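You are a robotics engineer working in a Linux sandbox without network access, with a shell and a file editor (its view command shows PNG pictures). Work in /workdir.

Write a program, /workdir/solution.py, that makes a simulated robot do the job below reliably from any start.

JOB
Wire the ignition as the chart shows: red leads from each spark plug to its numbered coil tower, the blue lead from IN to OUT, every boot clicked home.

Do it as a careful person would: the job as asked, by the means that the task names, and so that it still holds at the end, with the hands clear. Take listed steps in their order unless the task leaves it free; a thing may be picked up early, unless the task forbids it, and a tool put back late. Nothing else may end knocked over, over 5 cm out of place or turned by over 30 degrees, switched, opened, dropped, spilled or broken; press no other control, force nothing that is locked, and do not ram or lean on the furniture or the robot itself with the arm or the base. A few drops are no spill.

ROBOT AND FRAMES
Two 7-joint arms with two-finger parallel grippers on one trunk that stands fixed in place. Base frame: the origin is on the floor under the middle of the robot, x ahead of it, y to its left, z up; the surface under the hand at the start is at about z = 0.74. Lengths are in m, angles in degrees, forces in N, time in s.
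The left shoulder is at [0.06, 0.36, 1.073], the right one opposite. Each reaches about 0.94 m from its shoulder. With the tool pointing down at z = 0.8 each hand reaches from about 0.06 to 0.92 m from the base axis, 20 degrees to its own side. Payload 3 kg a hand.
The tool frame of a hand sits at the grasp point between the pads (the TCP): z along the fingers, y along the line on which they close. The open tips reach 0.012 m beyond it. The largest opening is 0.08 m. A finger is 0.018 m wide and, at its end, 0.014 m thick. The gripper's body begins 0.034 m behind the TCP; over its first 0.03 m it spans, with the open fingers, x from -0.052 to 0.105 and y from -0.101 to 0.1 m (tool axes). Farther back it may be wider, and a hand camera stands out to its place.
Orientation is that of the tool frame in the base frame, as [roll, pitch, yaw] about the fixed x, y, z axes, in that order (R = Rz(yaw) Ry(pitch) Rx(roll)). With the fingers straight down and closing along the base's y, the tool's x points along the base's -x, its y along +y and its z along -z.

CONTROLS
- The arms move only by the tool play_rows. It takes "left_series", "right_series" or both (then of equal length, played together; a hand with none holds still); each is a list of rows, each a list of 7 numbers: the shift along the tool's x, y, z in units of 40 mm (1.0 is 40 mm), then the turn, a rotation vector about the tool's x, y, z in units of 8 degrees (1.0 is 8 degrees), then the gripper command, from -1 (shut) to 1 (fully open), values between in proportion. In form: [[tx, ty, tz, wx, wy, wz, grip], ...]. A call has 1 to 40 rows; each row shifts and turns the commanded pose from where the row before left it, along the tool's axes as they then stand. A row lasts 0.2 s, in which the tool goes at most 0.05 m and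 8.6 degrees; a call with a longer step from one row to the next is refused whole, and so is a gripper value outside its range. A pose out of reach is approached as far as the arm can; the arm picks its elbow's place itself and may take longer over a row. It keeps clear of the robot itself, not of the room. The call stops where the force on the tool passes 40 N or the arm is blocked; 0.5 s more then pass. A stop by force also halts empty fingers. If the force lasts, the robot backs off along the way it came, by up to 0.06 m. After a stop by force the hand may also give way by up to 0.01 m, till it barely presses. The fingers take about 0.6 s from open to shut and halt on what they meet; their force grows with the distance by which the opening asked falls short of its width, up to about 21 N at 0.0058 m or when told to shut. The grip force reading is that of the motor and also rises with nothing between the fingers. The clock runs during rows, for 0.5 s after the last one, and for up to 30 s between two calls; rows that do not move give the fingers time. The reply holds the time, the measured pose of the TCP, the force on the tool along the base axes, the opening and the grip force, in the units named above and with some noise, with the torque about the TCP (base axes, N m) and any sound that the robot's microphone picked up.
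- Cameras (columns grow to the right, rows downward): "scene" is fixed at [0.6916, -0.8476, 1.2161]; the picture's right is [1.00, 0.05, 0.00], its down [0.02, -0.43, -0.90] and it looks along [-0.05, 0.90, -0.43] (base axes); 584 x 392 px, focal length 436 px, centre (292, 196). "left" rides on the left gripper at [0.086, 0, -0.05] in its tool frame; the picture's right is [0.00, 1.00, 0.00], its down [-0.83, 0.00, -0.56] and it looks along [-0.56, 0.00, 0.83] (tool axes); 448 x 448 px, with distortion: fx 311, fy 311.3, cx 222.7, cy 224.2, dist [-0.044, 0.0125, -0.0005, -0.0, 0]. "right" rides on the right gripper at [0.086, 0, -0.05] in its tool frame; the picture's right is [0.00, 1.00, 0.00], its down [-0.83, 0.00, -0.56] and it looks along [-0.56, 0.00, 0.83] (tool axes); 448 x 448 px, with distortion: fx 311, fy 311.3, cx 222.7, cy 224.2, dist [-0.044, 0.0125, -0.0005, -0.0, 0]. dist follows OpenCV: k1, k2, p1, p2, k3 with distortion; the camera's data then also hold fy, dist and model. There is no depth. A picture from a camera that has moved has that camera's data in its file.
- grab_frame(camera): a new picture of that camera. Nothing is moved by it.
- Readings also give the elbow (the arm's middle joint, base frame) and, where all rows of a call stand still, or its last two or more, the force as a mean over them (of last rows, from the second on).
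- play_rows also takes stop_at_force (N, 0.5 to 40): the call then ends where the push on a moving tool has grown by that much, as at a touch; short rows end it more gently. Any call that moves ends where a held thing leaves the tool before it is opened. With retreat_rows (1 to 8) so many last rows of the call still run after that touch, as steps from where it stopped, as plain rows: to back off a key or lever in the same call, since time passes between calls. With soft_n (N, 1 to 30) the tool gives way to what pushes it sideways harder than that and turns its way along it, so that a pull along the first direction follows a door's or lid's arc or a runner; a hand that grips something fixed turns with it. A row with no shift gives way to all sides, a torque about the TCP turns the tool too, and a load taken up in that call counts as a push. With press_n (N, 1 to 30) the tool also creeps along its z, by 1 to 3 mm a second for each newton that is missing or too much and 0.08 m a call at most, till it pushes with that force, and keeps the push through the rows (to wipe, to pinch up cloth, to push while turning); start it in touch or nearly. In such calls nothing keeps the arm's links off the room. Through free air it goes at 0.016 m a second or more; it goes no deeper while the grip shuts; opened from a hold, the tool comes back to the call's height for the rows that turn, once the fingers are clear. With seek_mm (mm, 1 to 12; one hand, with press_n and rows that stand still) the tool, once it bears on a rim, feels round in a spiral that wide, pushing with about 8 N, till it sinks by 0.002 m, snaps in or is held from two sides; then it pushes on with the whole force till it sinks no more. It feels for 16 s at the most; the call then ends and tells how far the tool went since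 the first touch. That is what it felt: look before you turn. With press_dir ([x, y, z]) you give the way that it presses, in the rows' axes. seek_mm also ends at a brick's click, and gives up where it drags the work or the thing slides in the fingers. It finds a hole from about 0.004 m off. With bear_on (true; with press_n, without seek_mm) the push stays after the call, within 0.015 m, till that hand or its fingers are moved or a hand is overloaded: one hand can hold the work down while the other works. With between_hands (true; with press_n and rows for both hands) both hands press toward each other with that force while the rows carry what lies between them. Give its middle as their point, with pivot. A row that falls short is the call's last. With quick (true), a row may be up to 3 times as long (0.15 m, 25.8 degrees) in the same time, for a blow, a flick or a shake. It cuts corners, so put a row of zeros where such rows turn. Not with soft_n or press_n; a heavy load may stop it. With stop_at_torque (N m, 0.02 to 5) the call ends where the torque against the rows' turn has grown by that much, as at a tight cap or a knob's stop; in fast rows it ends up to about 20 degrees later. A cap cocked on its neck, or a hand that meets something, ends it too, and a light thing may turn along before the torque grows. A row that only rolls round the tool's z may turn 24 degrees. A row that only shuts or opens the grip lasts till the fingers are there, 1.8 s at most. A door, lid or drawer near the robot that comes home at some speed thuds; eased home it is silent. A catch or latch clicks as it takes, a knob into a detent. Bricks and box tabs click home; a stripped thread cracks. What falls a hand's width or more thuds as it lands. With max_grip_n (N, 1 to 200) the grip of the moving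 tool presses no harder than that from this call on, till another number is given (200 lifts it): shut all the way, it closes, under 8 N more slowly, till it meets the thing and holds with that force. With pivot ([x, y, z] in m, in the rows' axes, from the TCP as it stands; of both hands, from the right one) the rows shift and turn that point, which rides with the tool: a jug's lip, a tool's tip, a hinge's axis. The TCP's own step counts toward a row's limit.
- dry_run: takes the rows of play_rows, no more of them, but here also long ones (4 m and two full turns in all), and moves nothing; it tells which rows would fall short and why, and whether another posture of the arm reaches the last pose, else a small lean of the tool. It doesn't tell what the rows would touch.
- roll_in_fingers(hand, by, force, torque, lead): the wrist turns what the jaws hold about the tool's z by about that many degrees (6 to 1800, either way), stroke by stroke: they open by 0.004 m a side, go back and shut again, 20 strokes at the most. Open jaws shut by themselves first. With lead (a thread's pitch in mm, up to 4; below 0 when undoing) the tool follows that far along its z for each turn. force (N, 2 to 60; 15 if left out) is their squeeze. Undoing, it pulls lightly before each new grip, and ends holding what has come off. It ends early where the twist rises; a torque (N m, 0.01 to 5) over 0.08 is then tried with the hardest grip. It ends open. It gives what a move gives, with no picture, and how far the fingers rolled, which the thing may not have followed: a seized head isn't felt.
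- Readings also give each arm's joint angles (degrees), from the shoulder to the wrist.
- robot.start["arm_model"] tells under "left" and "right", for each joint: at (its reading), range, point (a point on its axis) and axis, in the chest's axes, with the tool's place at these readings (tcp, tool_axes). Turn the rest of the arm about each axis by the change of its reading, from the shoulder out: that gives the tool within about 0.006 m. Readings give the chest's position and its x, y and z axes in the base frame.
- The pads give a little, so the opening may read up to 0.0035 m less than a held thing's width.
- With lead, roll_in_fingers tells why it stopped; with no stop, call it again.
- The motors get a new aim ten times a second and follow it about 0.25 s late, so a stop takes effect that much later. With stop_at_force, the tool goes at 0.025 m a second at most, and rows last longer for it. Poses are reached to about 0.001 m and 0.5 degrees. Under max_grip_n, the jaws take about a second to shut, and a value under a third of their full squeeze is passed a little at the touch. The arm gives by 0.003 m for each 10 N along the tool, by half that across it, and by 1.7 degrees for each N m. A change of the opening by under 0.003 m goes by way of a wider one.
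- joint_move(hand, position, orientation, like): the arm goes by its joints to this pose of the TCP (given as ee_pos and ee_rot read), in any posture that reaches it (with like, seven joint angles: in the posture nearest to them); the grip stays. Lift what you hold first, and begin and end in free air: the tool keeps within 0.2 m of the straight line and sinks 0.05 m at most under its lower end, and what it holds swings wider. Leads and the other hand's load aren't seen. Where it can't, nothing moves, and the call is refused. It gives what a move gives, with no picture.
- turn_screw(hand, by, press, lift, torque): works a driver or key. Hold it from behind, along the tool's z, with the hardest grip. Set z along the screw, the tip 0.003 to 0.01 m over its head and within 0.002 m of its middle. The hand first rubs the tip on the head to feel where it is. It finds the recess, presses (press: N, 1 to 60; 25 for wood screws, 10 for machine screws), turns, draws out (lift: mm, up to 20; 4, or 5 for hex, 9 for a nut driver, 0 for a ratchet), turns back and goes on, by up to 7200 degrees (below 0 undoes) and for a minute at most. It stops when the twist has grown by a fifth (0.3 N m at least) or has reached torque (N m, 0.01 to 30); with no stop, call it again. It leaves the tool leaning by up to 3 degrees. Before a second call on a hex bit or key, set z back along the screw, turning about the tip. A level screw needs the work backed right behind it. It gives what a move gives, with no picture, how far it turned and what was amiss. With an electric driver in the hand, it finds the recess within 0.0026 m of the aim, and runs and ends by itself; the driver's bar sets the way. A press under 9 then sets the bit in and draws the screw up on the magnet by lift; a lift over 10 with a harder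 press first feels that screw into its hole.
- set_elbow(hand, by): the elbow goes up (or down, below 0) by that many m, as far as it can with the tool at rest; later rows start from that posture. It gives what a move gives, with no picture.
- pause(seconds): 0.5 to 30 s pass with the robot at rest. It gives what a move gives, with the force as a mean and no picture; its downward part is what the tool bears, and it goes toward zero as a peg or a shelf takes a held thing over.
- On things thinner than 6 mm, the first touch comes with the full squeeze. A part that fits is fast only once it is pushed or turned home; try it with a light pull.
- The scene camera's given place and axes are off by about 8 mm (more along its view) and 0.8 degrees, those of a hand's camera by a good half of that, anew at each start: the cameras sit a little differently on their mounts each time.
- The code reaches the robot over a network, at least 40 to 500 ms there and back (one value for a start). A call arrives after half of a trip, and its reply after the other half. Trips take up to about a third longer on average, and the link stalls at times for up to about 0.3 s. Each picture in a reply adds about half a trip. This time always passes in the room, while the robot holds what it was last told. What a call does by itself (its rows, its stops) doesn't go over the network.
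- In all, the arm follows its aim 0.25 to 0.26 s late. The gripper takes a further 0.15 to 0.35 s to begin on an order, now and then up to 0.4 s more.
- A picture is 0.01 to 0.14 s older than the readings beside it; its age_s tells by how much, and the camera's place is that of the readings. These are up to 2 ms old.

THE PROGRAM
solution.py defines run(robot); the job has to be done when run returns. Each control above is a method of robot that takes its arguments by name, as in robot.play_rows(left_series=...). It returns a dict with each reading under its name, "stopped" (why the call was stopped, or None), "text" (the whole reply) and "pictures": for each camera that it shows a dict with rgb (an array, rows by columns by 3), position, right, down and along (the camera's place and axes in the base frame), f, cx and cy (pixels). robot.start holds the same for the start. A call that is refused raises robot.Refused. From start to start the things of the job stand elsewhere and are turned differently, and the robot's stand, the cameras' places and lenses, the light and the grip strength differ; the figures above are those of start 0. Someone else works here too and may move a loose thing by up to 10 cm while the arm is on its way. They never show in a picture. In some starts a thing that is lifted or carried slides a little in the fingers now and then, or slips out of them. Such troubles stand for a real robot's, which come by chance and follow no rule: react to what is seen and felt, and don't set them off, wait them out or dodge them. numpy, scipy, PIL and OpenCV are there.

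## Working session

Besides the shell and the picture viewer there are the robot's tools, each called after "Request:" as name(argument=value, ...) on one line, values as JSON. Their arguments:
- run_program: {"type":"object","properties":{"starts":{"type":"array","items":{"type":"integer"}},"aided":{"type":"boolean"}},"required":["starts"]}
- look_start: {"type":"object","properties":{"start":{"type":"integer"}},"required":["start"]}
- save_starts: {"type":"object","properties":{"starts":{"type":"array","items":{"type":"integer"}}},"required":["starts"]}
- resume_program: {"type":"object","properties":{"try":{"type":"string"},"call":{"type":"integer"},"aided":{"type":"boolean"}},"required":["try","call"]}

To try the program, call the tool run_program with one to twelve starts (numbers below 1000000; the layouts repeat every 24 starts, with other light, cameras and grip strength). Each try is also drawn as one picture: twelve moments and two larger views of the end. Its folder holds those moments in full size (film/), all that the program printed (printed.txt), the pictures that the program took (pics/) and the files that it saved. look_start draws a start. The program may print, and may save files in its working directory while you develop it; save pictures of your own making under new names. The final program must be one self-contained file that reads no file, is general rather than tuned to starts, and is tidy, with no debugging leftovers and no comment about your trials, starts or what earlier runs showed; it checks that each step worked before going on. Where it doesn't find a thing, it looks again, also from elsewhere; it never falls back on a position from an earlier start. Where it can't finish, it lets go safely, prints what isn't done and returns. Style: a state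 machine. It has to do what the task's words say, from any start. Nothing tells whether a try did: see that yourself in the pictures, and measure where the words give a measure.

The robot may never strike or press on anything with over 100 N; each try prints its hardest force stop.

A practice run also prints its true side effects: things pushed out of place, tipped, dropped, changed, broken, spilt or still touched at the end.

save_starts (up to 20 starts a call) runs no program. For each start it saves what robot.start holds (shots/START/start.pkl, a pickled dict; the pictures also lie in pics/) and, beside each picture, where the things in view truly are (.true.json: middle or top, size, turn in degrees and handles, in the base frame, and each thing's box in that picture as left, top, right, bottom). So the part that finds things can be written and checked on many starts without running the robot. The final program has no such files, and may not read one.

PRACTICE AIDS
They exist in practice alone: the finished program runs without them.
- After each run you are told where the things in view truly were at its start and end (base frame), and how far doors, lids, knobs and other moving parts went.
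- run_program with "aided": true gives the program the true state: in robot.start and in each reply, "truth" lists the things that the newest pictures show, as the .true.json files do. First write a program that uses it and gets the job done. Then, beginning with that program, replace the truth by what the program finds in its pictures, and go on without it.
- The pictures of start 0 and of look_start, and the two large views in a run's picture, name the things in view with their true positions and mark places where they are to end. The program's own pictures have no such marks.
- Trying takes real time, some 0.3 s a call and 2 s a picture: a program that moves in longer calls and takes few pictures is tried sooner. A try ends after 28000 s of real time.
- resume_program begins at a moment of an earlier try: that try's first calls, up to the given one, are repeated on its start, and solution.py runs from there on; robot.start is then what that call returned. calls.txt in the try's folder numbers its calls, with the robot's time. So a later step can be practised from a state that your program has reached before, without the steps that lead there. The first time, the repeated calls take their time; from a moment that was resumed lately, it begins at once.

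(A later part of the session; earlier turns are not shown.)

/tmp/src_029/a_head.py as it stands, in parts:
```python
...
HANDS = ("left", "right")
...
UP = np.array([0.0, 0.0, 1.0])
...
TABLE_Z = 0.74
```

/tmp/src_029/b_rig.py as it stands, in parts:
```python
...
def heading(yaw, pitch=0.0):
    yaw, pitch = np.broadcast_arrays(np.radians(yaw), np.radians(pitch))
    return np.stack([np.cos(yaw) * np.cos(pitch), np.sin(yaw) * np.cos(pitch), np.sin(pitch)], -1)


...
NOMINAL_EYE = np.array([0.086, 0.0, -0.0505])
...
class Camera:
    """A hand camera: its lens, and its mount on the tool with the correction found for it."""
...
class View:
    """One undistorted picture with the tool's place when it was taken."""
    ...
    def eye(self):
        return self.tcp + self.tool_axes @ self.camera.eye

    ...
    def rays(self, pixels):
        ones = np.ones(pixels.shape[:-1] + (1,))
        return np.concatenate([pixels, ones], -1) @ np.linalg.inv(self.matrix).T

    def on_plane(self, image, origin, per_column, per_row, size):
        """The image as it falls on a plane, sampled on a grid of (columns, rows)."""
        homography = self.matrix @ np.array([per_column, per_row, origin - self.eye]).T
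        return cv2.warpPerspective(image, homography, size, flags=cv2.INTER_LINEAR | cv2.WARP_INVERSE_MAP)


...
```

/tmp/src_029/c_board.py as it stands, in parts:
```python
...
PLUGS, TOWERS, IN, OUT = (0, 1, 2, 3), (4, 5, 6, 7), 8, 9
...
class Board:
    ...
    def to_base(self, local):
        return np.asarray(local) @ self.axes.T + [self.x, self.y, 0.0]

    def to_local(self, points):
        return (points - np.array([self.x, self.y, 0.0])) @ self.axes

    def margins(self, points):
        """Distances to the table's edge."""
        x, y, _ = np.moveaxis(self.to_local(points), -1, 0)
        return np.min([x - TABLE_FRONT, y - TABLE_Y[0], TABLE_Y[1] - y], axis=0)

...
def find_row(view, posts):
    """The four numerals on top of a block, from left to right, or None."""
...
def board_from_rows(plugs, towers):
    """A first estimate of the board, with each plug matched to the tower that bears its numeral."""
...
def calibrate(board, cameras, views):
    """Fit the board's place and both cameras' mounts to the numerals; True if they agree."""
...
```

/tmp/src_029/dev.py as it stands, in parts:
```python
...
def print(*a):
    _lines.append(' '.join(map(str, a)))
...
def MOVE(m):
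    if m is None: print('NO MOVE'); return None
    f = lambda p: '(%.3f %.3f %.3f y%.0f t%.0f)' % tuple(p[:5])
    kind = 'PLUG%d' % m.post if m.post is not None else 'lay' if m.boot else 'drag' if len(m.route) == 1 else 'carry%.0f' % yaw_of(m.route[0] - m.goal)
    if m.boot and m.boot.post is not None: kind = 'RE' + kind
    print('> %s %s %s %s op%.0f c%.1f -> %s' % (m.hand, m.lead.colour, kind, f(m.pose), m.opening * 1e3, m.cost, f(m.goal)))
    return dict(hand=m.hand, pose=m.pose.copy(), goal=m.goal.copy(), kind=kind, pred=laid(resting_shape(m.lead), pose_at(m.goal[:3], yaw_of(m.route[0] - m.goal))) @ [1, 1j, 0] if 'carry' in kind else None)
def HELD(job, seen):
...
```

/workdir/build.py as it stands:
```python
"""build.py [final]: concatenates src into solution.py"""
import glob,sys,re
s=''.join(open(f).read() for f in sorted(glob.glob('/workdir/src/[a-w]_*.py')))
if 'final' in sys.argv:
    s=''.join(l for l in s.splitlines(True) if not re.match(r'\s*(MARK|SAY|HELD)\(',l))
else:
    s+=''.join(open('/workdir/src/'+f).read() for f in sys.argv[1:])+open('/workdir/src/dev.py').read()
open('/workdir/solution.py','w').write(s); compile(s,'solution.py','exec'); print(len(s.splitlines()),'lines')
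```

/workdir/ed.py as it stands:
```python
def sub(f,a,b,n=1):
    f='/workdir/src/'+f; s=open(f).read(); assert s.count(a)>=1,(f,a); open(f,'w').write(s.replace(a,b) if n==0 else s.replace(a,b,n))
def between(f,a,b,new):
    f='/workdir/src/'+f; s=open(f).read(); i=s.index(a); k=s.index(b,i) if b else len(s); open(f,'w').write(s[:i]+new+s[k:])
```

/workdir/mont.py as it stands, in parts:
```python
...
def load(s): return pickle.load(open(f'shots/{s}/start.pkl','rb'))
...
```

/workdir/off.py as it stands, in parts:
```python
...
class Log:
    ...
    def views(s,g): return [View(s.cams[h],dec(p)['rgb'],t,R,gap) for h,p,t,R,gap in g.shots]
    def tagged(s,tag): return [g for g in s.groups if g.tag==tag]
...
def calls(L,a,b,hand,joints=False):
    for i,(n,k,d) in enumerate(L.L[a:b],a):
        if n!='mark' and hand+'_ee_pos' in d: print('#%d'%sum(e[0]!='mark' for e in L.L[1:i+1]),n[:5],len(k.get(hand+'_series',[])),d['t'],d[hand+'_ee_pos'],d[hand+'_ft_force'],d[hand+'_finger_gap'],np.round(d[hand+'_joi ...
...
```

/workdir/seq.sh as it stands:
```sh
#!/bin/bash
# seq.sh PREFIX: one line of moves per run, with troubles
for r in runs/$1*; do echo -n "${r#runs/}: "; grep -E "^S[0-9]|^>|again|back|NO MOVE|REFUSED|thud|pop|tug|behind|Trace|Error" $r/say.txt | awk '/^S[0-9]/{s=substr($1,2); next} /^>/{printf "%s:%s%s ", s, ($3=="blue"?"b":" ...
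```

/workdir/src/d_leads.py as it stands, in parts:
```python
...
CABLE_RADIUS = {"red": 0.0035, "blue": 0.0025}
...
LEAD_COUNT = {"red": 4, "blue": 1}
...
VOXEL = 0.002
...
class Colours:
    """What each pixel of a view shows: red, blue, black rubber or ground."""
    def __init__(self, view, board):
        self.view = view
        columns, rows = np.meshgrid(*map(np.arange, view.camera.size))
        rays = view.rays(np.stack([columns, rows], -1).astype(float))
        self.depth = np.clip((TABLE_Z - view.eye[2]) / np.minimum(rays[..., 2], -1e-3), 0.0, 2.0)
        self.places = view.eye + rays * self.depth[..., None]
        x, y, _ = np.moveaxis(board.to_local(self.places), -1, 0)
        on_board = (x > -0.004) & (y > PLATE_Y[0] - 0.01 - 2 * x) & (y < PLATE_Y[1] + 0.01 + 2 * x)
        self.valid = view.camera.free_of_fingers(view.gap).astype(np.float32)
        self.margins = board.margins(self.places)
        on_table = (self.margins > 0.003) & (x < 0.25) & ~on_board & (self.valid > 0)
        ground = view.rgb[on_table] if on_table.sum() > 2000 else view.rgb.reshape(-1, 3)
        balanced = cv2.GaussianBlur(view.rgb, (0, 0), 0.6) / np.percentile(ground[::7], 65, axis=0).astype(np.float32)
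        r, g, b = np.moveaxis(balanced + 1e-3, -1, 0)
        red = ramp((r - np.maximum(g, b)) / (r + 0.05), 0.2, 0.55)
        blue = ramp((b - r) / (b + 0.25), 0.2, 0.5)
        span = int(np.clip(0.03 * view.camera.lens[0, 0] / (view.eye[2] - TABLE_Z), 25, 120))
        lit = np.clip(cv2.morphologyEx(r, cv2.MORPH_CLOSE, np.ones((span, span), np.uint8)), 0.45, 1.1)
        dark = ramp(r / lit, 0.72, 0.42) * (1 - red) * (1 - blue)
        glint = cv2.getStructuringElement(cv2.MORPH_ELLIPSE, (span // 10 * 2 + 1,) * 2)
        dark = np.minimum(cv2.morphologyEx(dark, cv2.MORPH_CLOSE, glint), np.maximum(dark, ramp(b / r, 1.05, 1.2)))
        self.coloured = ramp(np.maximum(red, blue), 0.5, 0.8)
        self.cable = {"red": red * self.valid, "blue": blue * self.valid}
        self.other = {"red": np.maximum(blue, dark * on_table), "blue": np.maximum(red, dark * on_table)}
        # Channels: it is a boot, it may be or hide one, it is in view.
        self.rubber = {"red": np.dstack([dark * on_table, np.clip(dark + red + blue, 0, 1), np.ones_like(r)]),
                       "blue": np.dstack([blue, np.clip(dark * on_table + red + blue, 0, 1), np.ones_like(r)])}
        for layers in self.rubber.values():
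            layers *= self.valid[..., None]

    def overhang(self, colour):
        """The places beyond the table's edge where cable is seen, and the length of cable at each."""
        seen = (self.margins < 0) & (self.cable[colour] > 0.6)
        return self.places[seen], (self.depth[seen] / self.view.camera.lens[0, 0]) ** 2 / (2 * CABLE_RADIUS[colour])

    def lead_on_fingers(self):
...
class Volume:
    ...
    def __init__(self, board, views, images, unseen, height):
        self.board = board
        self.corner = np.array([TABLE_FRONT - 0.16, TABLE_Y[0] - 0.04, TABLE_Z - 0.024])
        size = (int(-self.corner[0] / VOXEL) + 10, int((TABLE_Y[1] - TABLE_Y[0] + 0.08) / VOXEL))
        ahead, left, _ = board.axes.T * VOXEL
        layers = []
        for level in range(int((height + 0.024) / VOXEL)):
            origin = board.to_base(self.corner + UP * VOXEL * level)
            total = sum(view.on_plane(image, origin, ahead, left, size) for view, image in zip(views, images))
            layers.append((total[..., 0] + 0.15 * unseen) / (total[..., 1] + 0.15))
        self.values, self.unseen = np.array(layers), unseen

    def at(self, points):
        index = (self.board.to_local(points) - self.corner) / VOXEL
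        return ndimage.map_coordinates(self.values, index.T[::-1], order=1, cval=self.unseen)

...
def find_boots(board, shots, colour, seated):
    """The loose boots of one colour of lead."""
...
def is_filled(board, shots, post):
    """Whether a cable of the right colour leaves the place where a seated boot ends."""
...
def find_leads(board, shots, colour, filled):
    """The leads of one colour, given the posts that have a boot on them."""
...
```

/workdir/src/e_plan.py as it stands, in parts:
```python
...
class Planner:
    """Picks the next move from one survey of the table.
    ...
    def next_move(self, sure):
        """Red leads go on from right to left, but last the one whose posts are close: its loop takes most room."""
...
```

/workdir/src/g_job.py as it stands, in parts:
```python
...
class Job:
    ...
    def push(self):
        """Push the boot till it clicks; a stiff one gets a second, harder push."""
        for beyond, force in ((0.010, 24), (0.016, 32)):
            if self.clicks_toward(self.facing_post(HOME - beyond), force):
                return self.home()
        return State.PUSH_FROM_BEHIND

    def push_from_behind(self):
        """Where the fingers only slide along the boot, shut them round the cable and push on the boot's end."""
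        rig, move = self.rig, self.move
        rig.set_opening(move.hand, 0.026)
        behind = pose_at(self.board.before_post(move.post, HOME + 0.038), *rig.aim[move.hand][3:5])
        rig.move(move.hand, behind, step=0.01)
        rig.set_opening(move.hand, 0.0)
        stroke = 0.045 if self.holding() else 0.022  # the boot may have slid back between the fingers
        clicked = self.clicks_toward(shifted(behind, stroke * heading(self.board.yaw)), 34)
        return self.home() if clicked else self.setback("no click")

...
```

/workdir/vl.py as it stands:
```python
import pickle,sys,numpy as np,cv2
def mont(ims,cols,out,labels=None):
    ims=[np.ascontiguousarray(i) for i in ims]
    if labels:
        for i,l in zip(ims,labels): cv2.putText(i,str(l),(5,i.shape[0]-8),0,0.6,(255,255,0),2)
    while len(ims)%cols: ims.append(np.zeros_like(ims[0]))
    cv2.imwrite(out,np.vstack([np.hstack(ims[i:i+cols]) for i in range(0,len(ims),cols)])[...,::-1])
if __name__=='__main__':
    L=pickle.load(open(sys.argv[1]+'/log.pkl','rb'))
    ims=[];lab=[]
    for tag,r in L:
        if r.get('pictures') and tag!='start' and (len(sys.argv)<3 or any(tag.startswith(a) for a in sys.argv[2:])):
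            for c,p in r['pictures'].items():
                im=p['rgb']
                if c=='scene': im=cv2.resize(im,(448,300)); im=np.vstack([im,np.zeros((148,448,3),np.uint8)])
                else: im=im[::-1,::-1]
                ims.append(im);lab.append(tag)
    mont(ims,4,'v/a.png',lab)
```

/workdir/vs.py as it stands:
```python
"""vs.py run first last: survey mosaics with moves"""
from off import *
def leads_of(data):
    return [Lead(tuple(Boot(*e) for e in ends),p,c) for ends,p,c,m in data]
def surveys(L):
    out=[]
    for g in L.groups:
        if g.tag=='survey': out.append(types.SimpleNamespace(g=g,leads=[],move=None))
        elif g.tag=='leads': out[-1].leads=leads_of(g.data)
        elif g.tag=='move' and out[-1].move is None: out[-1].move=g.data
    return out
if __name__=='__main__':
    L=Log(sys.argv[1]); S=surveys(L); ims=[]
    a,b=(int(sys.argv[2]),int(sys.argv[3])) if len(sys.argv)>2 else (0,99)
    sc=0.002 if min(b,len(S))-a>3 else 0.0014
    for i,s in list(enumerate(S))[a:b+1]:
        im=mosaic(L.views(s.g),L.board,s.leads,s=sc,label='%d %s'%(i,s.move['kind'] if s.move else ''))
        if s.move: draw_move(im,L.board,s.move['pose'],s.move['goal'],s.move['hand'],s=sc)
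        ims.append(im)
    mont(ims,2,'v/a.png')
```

```bash
cd /workdir; ls -la runs/029_start258; cat runs/029_start258/printed.txt | tail; tail -5 runs/029_start258/calls.txt; ls runs/029_start258/pics | tail -4; free -g; nproc; cat /sys/fs/cgroup/memory.max /sys/fs/cgroup/memory.peak /sys/fs/cgroup/memory.events 2>&1; df -h /workdir /tmp; ./seq.sh 029
```

```text
total 1960
drwxr-xr-x  4 agent agent    4096 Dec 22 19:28 .
drwxr-xr-x 86 agent agent    4096 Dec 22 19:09 ..
-rw-r--r--  1 agent agent    6132 Jan  1  1970 calls.txt
drwxr-xr-x  2 agent agent    4096 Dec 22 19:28 film
-rw-r--r--  1 agent agent 1880568 Jan  1  1970 film.png
drwxr-xr-x  2 agent agent   12288 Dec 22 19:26 pics
-rw-r--r--  1 agent agent       0 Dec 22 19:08 printed.txt
-rw-r--r--  1 agent agent   87140 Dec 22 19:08 solution.py
276 612.7 s grab_frame
277 612.8 s grab_frame
278 615.1 s play_rows
279 615.1 s grab_frame
280 615.2 s grab_frame
317_left.json
317_left.png
318_right.json
318_right.png
               total        used        free      shared  buff/cache   available
Mem:               3           0           3           0           0           3
Swap:              0           0           0
2
cat: /sys/fs/cgroup/memory.max: No such file or directory
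cat: /sys/fs/cgroup/memory.peak: No such file or directory
cat: /sys/fs/cgroup/memory.events: No such file or directory
Filesystem      Size  Used Avail Use% Mounted on
/dev/vda        252G  6.2G   76G   8% /
/dev/vda        252G  6.2G   76G   8% /
029_start240: 0:c-75 1:P7 2:P2 3:c-45 4:c90 5:P6 6:P1 7:c85 8:P4 9:P0 10:bc45 11:c-85 12:P3 13:P5 14:bc-80 15:bP8 16:bP9 
029_start243: 0:c90 1:c60 2:c-90 3:P2 <it slipped out> 4:P2 5:P7 6:c90 7:c90 8:P6 9:P1 10:c85 11:c120 12:c85 13:P4 14:P0 <it slipped out> 15:P0 16:c-90 17:P3 18:P5 19:bc-80 20:bP8 21:bP9 
029_start244: 0:P7 1:P2 2:c90 3:P6 4:P1 5:c85 6:P4 7:P0 8:c-90 9:c-85 10:c-90 11:P3 12:P5 13:bc-80 14:bP8 15:bP9 
029_start245: 0:c0 1:P7 2:P2 3:c90 4:P6 5:P1 6:c85 7:P4 8:P0 9:bc45 10:c-85 11:c-85 12:P3 13:P5 14:bdrag <not where it was> 15:bc-80 16:bP8 17:bP9 
029_start246: 0:c80 1:P7 2:P2 3:c90 4:P6 5:P1 6:c90 7:P4 <it slipped out> 8:P4 9:P0 10:c-85 11:P3 12:P5 13:bc-80 14:bP8 15:bP9 
029_start248: 0:drag 1:c80 2:c-15 3:c-80 4:c45 5:P2 6:P7 7:c-90 8:P1 9:P6 10:c90 11:P4 12:P0 13:drag 14:c-85 15:P3 16:P5 17:bc-80 18:bP8 19:bP9 
029_start250: 0:c15 1:c-85 2:P2 3:P7 4:c80 5:P6 6:P1 7:c85 8:P4 9:P0 10:c-90 11:c-90 12:P3 13:P5 14:bc-80 15:bP8 16:bP9 
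029_start253: 0:drag 1:P7 2:P2 3:c-75 4:c-45 5:c85 6:P6 7:P1 8:c85 9:P4 10:P0 11:c-90 12:P3 13:P5 14:bc-80 15:bP8 16:bP9 
029_start255: 0:c-15 1:P7 2:P2 3:c90 4:P6 <it slipped out> 5:P6 <it slipped out> 6:P6 7:P1 8:c90 9:P4 10:P0 11:c-90 12:c-85 13:P3 14:P5 15:bc-80 16:bP8 17:bP9 
029_start257: 0:c45 1:c-0 2:c-85 3:P2 4:P7 5:c90 6:P6 7:P1 8:c85 9:P4 10:P0 11:c-90 12:c-85 13:c-90 14:c-85 15:P3 16:P5 17:bc-80 18:bP8 19:bP9 
029_start258: 
029_start259: 0:P7 1:P2 2:c90 3:P6 4:P1 5:c85 6:P4 7:P0 8:c-90 9:c-85 10:P3 11:P5 12:bc-80 13:bP8 14:bP9 grep: runs/029_start258/say.txt: No such file or directory
```

View /workdir/runs/029_start258/film.png

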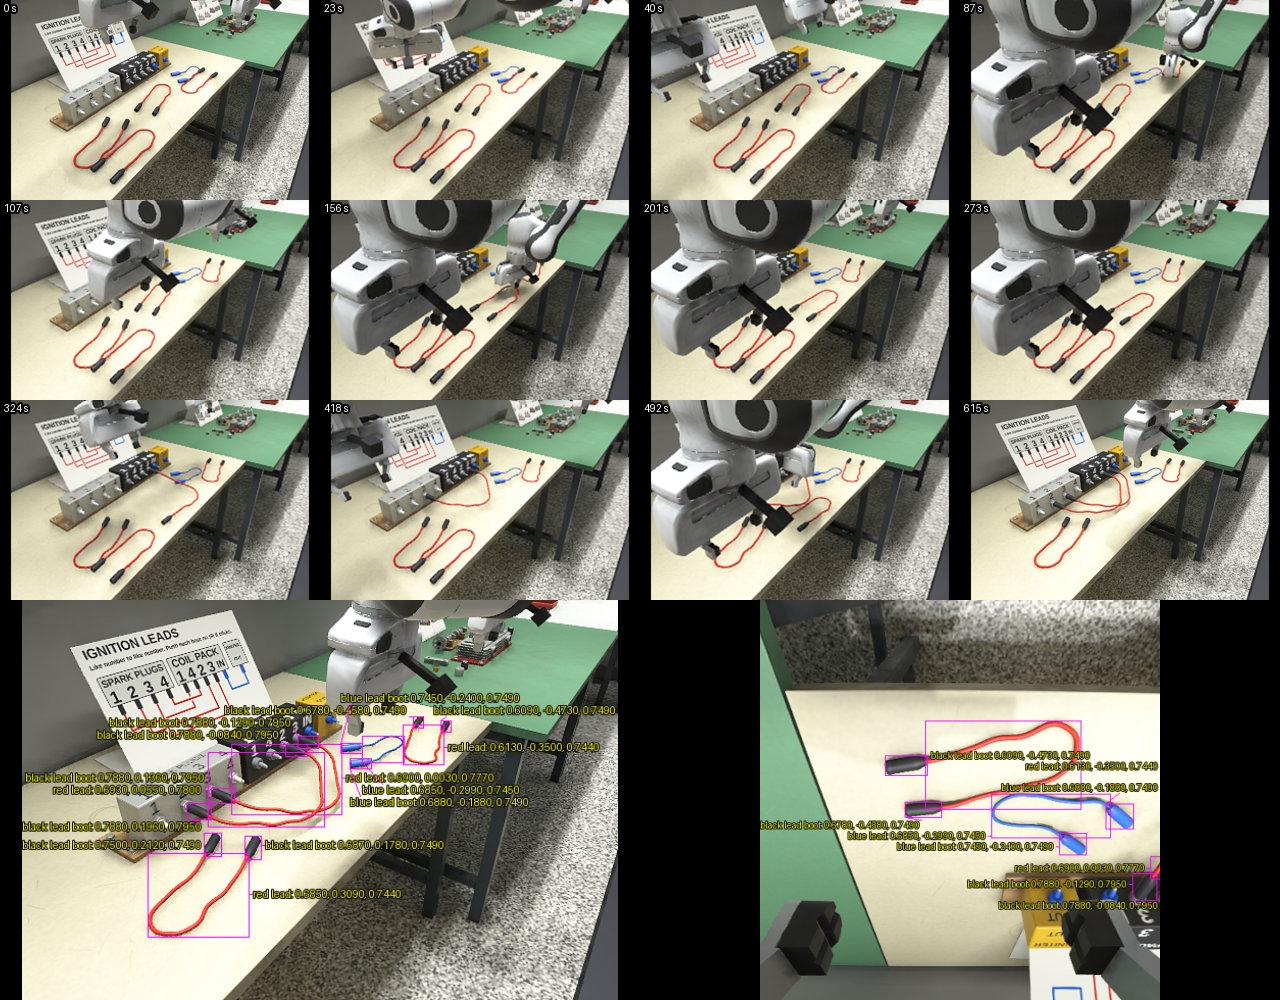

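```bash
cd /workdir && (dmesg 2>&1 | grep -i -E "oom|killed|memory" | tail -5); free -m; cat > t_mem.py <<'E'
from vs import *
import tracemalloc,resource
L=Log(sys.argv[1]); S=surveys(L)
print('rss',resource.getrusage(0).ru_maxrss//1024)
tracemalloc.start()
def peak(n):
    c,p=tracemalloc.get_traced_memory(); print('%s %d/%d'%(n,c>>20,p>>20),end='  '); tracemalloc.reset_peak()
for i in map(int,sys.argv[2:]):
    s=S[i]; shots=[Colours(v,L.board) for v in L.views(s.g)]; peak('shots')
    filled={e.post for l in s.leads for e in l.ends}-{None}
    find_boots(L.board,shots,'red',[]); peak('boots')
    leads=[l for c in LEAD_COUNT for l in find_leads(L.board,shots,c,filled)]; peak('leads'); del shots
    Planner(L.board,leads,[],[]).next_move(False); peak('plan'); print()
print('rss',resource.getrusage(0).ru_maxrss//1024)
E
python t_mem.py 029_start250 0 1 7; ls -la runs/029_start250/log.pkl; python -c "
import resource,numpy,cv2,scipy.ndimage,scipy.optimize,scipy.spatial; print(resource.getrusage(0).ru_maxrss//1024)"
```

```text
               total        used        free      shared  buff/cache   available
Mem:            3984         363        3263          13         599        3621
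Swap:              0           0           0
rss 119
shots 153/176  boots 153/241  leads 153/280  plan 0/153  
shots 153/176  boots 153/241  leads 153/280  plan 0/153  
shots 153/176  boots 153/241  leads 153/280  plan 0/153  
rss 449
-rw-r--r-- 1 agent agent 16219434 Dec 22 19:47 runs/029_start250/log.pkl
90
```

```bash
cd /workdir && python - <<'E'
from off import *
L=Log('029_start243')
n=0
for i,(name,k,d) in enumerate(L.L):
    if name=='mark': continue
    if d.get('stopped') and 'changed by as much' not in d['stopped']:
        print(n,d['stopped']); h='left' if 'left' in d['stopped'] else 'right'; calls(L,i-5,i+6,h)
    n+=1
E
grep -h -E "^  (push|loosen)" runs/029*/say.txt | awk '{print $1,$2,($0~/snap/)}' | sort | uniq -c; grep -c REFUSED runs/029*/say.txt
```

```text
130 stopped in row 8 (left hand): the held thing left the tool; the commanded pose is now the measured one
#126 play_ 8 327.7 [0.6376, -0.0767, 0.8142] [-0.5, 0.0, 0.1] 0.061    
#128 play_ 16 332.5 [0.639, -0.0773, 0.755] [-1.0, 0.0, -0.2] 0.0362    
#129 play_ 2 335.0 [0.639, -0.0772, 0.7551] [0.0, 0.7, 0.3] 0.0172    
#130 play_ 17 337.4 [0.6438, -0.0499, 0.8525] [-0.3, 0.2, 0.3] 0.0  stopped in row 8 (left hand): the held thing left the tool; the comman  
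#131 play_ 2 340.2 [0.643, -0.0511, 0.8528] [-0.1, 0.6, 0.4] 0.048    
#132 play_ 5 342.1 [0.6439, -0.0513, 0.8866] [0.0, 0.2, -0.5] 0.048    
#133 play_ 1 343.3 [0.6441, -0.0515, 0.9088] [0.2, 0.4, -0.5] 0.048    
317 stopped in row 16 (left hand): the force on the tool passed its limit at 40 N (the readings are from after the stop); the commanded pose is now the measured one
#312 play_ 9 839.7 [0.7595, 0.1954, 0.8029] [-1.0, -0.3, 0.5] 0.0166    
#313 play_ 2 841.0 [0.7593, 0.1956, 0.8018] [-0.1, -0.3, 0.0] 0.0166    
#314 play_ 17 845.3 [0.7865, 0.1962, 0.8007] [-1.3, -0.5, -3.5] 0.0166    
#315 play_ 13 848.3 [0.788, 0.196, 0.8002] [-6.1, -0.7, 0.3] 0.0166  stopped in row 10 (left hand): the force on the tool changed by as muc  
#316 play_ 1 849.4 [0.7879, 0.1963, 0.8001] [-4.1, -1.3, -1.9] 0.0166    
#317 play_ 18 853.4 [0.7924, 0.1961, 0.8017] [-2.9, -0.9, 0.1] 0.0166  stopped in row 16 (left hand): the force on the tool passed its limit  snap ['stops so far: 1, the hardest at 40 N']
#318 play_ 1 854.5 [0.7924, 0.1961, 0.8017] [-3.2, -0.1, 0.6] 0.0166    ['stops so far: 1, the hardest at 40 N']
#319 play_ 2 856.7 [0.7925, 0.1961, 0.8018] [0.7, 0.7, -0.2] 0.0317    ['stops so far: 1, the hardest at 40 N']
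#320 play_ 5 858.6 [0.793, 0.1959, 0.8353] [-0.2, 0.3, 0.0] 0.0317    ['stops so far: 1, the hardest at 40 N']
#321 play_ 2 860.1 [0.7942, 0.199, 0.909] [0.7, 0.3, 0.1] 0.0317    ['stops so far: 1, the hardest at 40 N']
461 stopped in row 8 (left hand): the held thing left the tool; the commanded pose is now the measured one
#457 play_ 8 1209.9 [0.5653, 0.1665, 0.8148] [0.4, 0.8, 0.6] 0.0521    ['stops so far: 1, the hardest at 40 N']
#459 play_ 16 1214.7 [0.5669, 0.1669, 0.7557] [-0.7, 0.1, 0.1] 0.035    ['stops so far: 1, the hardest at 40 N']
#460 play_ 2 1217.2 [0.5669, 0.167, 0.7558] [0.2, -0.4, 1.0] 0.017    ['stops so far: 1, the hardest at 40 N']
#461 play_ 18 1219.6 [0.5848, 0.178, 0.8527] [0.3, -0.2, -0.1] 0.0001  stopped in row 8 (left hand): the held thing left the tool; the comman  ['stops so far: 1, the hardest at 40 N']
#462 play_ 2 1222.4 [0.5846, 0.178, 0.8526] [-0.8, 0.2, -0.1] 0.0484    ['stops so far: 1, the hardest at 40 N']
#463 play_ 5 1224.3 [0.5825, 0.1782, 0.8864] [0.3, 0.5, -0.5] 0.0484    ['stops so far: 1, the hardest at 40 N']
#464 play_ 1 1225.5 [0.5817, 0.1777, 0.9091] [0.5, 0.8, -0.4] 0.0484    ['stops so far: 1, the hardest at 40 N']
      1 push 24 0
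    101 push 24 1
      1 push 32 1
runs/029_start240/say.txt:0
runs/029_start243/say.txt:0
runs/029_start244/say.txt:0
runs/029_start245/say.txt:0
runs/029_start246/say.txt:0
runs/029_start248/say.txt:0
runs/029_start250/say.txt:0
runs/029_start253/say.txt:0
runs/029_start255/say.txt:0
runs/029_start257/say.txt:0
runs/029_start259/say.txt:0
```

```bash
cd /workdir && python - <<'E'
from ed import *
sub('d_leads.py','''        self.depth = np.clip((TABLE_Z - view.eye[2]) / np.minimum(rays[..., 2], -1e-3), 0.0, 2.0)
        self.places = view.eye + rays * self.depth[..., None]
        x, y, _ = np.moveaxis(board.to_local(self.places), -1, 0)
''','''        self.depth = np.clip((TABLE_Z - view.eye[2]) / np.minimum(rays[..., 2], -1e-3), 0.0, 2.0).astype(np.float32)
        places = view.eye + rays * self.depth[..., None]
        x, y, _ = np.moveaxis(board.to_local(places), -1, 0)
''')
sub('d_leads.py','''        self.margins = board.margins(self.places)
        on_table = (self.margins > 0.003)''','''        margins = board.margins(places)
        self.off_table = margins < 0
        on_table = (margins > 0.003)''')
sub('d_leads.py','''        seen = (self.margins < 0) & (self.cable[colour] > 0.6)
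        return self.places[seen], (self.depth[seen] / self.view.camera.lens[0, 0]) ** 2 / (2 * CABLE_RADIUS[colour])
''','''        view, seen = self.view, self.off_table & (self.cable[colour] > 0.6)
        places = view.eye + view.rays(np.argwhere(seen)[:, ::-1]) * self.depth[seen][:, None]
        return places, (self.depth[seen] / view.camera.lens[0, 0]) ** 2 / (2 * CABLE_RADIUS[colour])
''')
between('d_leads.py','''        layers = []
        for level in range''','    def at(self','''        self.unseen = unseen
        self.values = np.empty((int((height + 0.024) / VOXEL), size[1], size[0]), np.float32)
        for level in range(len(self.values)):
            origin = board.to_base(self.corner + UP * VOXEL * level)
            total = sum(view.on_plane(image, origin, ahead, left, size) for view, image in zip(views, images))
            self.values[level] = (total[..., 0] + 0.15 * unseen) / (total[..., 1] + 0.15)

''')
sub('g_job.py','(0.016, 32)','(0.016, 28)')
sub('g_job.py','heading(self.board.yaw)), 34)','heading(self.board.yaw)), 30)')
sub('g_job.py','"""Push the boot till it clicks; a stiff one gets a second, harder push."""','"""Push the boot till it clicks; if it doesn\'t, it gets a second, harder push."""')
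E
python t_mem.py 029_start250 0 7; cat runs/029_start258/pics/318_right.json | head -c 700; echo; ls runs/029_start258/pics/*.png | head -16 | xargs -n1 basename | tr '\n' ' '
```

```text
rss 119
shots 99/128  boots 99/156  leads 99/176  plan 0/99  
shots 99/128  boots 99/156  leads 99/178  plan 0/99  
rss 346
{"position": [0.4342, -0.4147, 1.0388], "right": [-0.0034, 1.0, -0.0032], "down": [0.7856, 0.0047, 0.6187], "along": [0.6187, -0.0004, -0.7856], "f": 311.0, "cx": 222.7, "cy": 224.2, "fy": 311.3, "dist": [-0.044, 0.0125, -0.0005, -0.0, 0], "model": "radial", "age_s": 0.111}
000_left.png 000_right.png 000_scene.png 001_left.png 002_right.png 006_right.png 008_right.png 011_right.png 013_right.png 017_left.png 020_left.png 022_left.png 025_left.png 027_left.png 028_right.png 031_left.png 
```

```bash
cd /workdir && cat > t_pics.py <<'E'
"""t_pics.py RUN: calibrate and redo the last survey from a run's pics/ only"""
from vs import *
import json,resource
exec(open('src/dev.py').read().split('def MOVE')[1].split('def HELD')[0].join(['def MOVE','']))
F=sorted(glob.glob('runs/%s/pics/*.png'%sys.argv[1]),key=lambda f:int(f.split('/')[-1].split('_')[0]))[3:]
def pic(f): return dict(json.load(open(f[:-3]+'json')),rgb=cv2.imread(f)[...,::-1])
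hand=lambda f:f.split('_')[-1][:-4]
cams={hand(f):Camera(pic(f),np.diag([-1.,1,-1])) for f in F[:2]}
def view(f):
    p=pic(f); c=cams[hand(f)]; R=Rotation.from_matrix(np.array([p['right'],p['down'],p['along']]).T@c.nominal_axes.T).as_matrix()
    return View(c,p['rgb'],p['position']-R@NOMINAL_EYE,R,0.08)
V=[view(f) for f in F[2:10]]
board=board_from_rows(find_row(V[4],PLUGS),find_row(V[0],TOWERS)); print(calibrate(board,[cams[h] for h in HANDS],V),board)
t=time.time(); shots=[Colours(view(f),board) for f in F[-8:]]
filled={p for p in range(10) if is_filled(board,shots,p)}
leads=[l for c in LEAD_COUNT for l in find_leads(board,shots,c,filled)]
print(filled,[(l.colour,[e.post for e in l.ends],round(l.cost)) for l in leads]); MOVE(Planner(board,leads,[],[]).next_move(False))
print([x.shape for x in shots[0].overhang('red')],time.time()-t,resource.getrusage(0).ru_maxrss//1024)
E
python t_pics.py 029_start258
python - <<'E'
from vs import *
L=Log('025_start1')
for g in L.tagged('edge'):
    p,l=Colours(L.views(g)[0],L.board).overhang('red'); print(round(l.sum()*1e3), p.mean(0) if len(p) else '', L.board.margins(p).max() if len(p) else '')
E
```

```text
True Board(x=np.float64(0.8256975315985152), y=np.float64(0.2551725876162963), yaw=np.float64(-0.5256284357334088), tower_of=(4, 6, 7, 5))
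{1, 2, 6, 7} [('red', [2, 7], 14), ('red', [1, 6], 14), ('red', [None, None], 20), ('red', [None, None], 29), ('blue', [None, None], 20)]
> left red carry84 (0.659 0.384 0.752 y35 t0) op20 c6.9 -> (0.588 -0.033 0.754 y-168 t0)
[(0, 3), (0,)] 11.551302433013916 328
11 [0.648  1.4568 0.74  ] -0.8994018927196837
0  
0  
0  
0  
372 [ 0.7815 -2.0148  0.7741] -1.3533286823851665
30 [ 0.8754 -2.2298  0.7497] -1.5789567168336074
```

```bash
cd /workdir && ls runs | tail -3 && python build.py final && awk 'length>120{print FILENAME": "FNR": "length}' solution.py; grep -n -E "truth|pickle|open\(|MARK|SAY\(|HELD\(" solution.py; rm -rf /tmp/src_030; cp -r src /tmp/src_030; md5sum solution.py; sed -n '/^class Job/,$p' solution.py | sed -n '205,330p'
```

```text
029_start257
029_start258
029_start259
1616 lines
fe6cf9d863e15685a589b4b413d751b2  solution.py
        pose = pose_at(np.zeros(3), self.move.goal[3], self.move.goal[4] if tilt is None else tilt)
        socket = self.held.middle + 0.018 * self.held.axis
        return shifted(pose, self.board.before_post(self.move.post, distance - 0.018) - axes_of(pose) @ socket)

    def distance_left(self):
        """How far the held boot is from home."""
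        return (self.facing_post(HOME)[:3] - self.rig.tcp(self.move.hand)) @ heading(self.board.yaw)

    def inspect(self):
        """Hold the boot up before its post, where the other hand's camera sees how it sits in the fingers."""
        rig, move, board = self.rig, self.move, self.board
        hand, facing = move.hand, -np.sign(self.held.axis[0])
        place = board.to_base([-0.135, np.clip(POST_Y[move.post], -0.47, -0.02), CARRY_Z + 0.01])
        upright = pose_at(place, *move.goal[3:5])
        rig.move(hand, lifted(rig.aim[hand], CARRY_Z), upright, step=0.025)
        if not self.holding():
            return self.setback("it slipped out")
        watch = pose_looking_at(place, 0.29, board.yaw + 90 * SIDE[hand], 20)
        aside = shifted(watch, [-0.08, -0.2 * SIDE[hand], 0.0])
        rig.move_both({hand: [pose_at(place, *move.goal[3:5], -28 * SIDE[hand] * facing)],
                       OTHER[hand]: [aside, watch]}, rest=2)
        seen = boot_in_fingers(Colours(rig.look(OTHER[hand]), board), rig.tcp(hand), rig.tool_axes(hand), self.held)
        rig.move_both({hand: [upright], OTHER[hand]: [aside]})
        if not self.holding():
            return self.setback("it slipped out")
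        if seen.score > 0.5:
            self.held = seen
        leans = [lean for lean in range(5, 28)
                 if reach_cost(hand, self.facing_post(HOME - 0.005, facing * lean)) < np.inf]
        lean = min(leans, key=lambda value: abs(value - self.held.pitch), default=np.inf)
        if abs(lean - self.held.pitch) > 10 or self.held.middle @ self.held.axis < -0.009:
            return self.put_back("it sits askew in the fingers")
        move.goal[4] = facing * lean
        return State.INSERT

    def insert(self):
        rig, hand = self.rig, self.move.hand
        before = self.facing_post(STAND_OFF)
        rig.move(hand, lifted(self.facing_post(STAND_OFF + 0.01), CARRY_Z - 0.015), before, step=0.02, rest=2)
        rig.settle_at(hand, before)
        if not self.holding():
            return self.setback("it slipped out")
        rig.move(hand, self.facing_post(HOME), step=0.002, stop_at_force=6)
        if self.distance_left() < 0.009 or "snap" in rig.sounds:
            return State.PUSH
        rig.move(hand, self.facing_post(STAND_OFF + 0.01), step=0.008)
        self.misses += 1
        return State.INSPECT if self.misses < 3 else self.put_back("it doesn't find the post")

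    def loosen(self):
        """Draw a boot back a little that is on its post without a click heard, to push it home anew."""
        self.rig.move(self.move.hand, self.facing_post(HOME + 0.012), step=0.002, stop_at_force=25)
        self.rig.sounds.clear()
        return State.PUSH if self.holding() else self.setback("it slipped out")

    def clicks_toward(self, pose, force):
        """Push toward a pose and ease off, unless the click has come already; whether it was heard."""
        rig, hand = self.rig, self.move.hand
        if "snap" not in rig.sounds:
            rig.move(hand, pose, step=0.001, stop_at_force=force)
            rig.move(hand, rig.pose(hand), step=0.004)
        return "snap" in rig.sounds

    def home(self):
        self.clicked.add(self.move.post)
        self.tried.clear()
        return State.LET_GO

    def push(self):
        """Push the boot till it clicks; if it doesn't, it gets a second, harder push."""
        for beyond, force in ((0.010, 24), (0.016, 28)):
            if self.clicks_toward(self.facing_post(HOME - beyond), force):
                return self.home()
        return State.PUSH_FROM_BEHIND

    def push_from_behind(self):
        """Where the fingers only slide along the boot, shut them round the cable and push on the boot's end."""
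        rig, move = self.rig, self.move
        rig.set_opening(move.hand, 0.026)
        behind = pose_at(self.board.before_post(move.post, HOME + 0.038), *rig.aim[move.hand][3:5])
        rig.move(move.hand, behind, step=0.01)
        rig.set_opening(move.hand, 0.0)
        stroke = 0.045 if self.holding() else 0.022  # the boot may have slid back between the fingers
        clicked = self.clicks_toward(shifted(behind, stroke * heading(self.board.yaw)), 30)
        return self.home() if clicked else self.setback("no click")

    def let_go(self):
        """Open and draw back; a cable that stays hooked on a finger is shut in and laid down again."""
        rig, hand = self.rig, self.move.hand
        here, shut = rig.aim[hand], rig.opening[hand] == 0.0
        if shut:
            between_posts = self.board.to_local(here[:3])[0] > -0.08
            rig.set_opening(hand, min(rig.gap(hand) + 0.004, 0.028), 0.032 if between_posts else 0.048)
        may_hook = shut and not self.move.boot and self.misses < 5
        for height, step in ((here[2] + 0.035, 0.012), (CLEAR_Z, 0.045)):
            rig.move(hand, lifted(rig.aim[hand], height), step=step)
            if may_hook and Colours(rig.look(hand), self.board).lead_on_fingers():
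                rig.set_opening(hand, 0.0)
                return self.lay_again("it hangs on a finger")
        return State.SURVEY

    def after_refusal(self, state, refusal):
        """Let go and look anew; give up if the robot keeps refusing."""
        print(f"refused in {state.name}: {refusal}")
        self.refusals += 1
        if state is State.FINISH:
            return State.DONE
        return State.LET_GO if self.move and self.refusals < 6 else State.FINISH

    def finish(self):
        """Say how the job stands, and take the open hands clear."""
        names = [f"spark plug {number} to tower {number}" for number in range(1, 5)] + ["IN to OUT"]
        pairs = self.board.pairs() if self.board else [(None,)] * len(names)
        open_jobs = [name for name, pair in zip(names, pairs) if not self.clicked.issuperset(pair)]
        print("Not done: " + ", ".join(open_jobs) if open_jobs else "All five leads are wired and clicked home.")
        self.rig.opening = dict.fromkeys(HANDS, WIDEST)
        self.rig.move_both({hand: [pose_at([0.5, 0.22 * SIDE[hand], 1.08], tilt=12)] for hand in HANDS})
        return State.DONE


def run(robot):
    job, state = Job(robot), State.FIND_BOARD
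    while state is not State.DONE:
        try:
            state = getattr(job, state.name.lower())()
        except robot.Refused as refusal:
```

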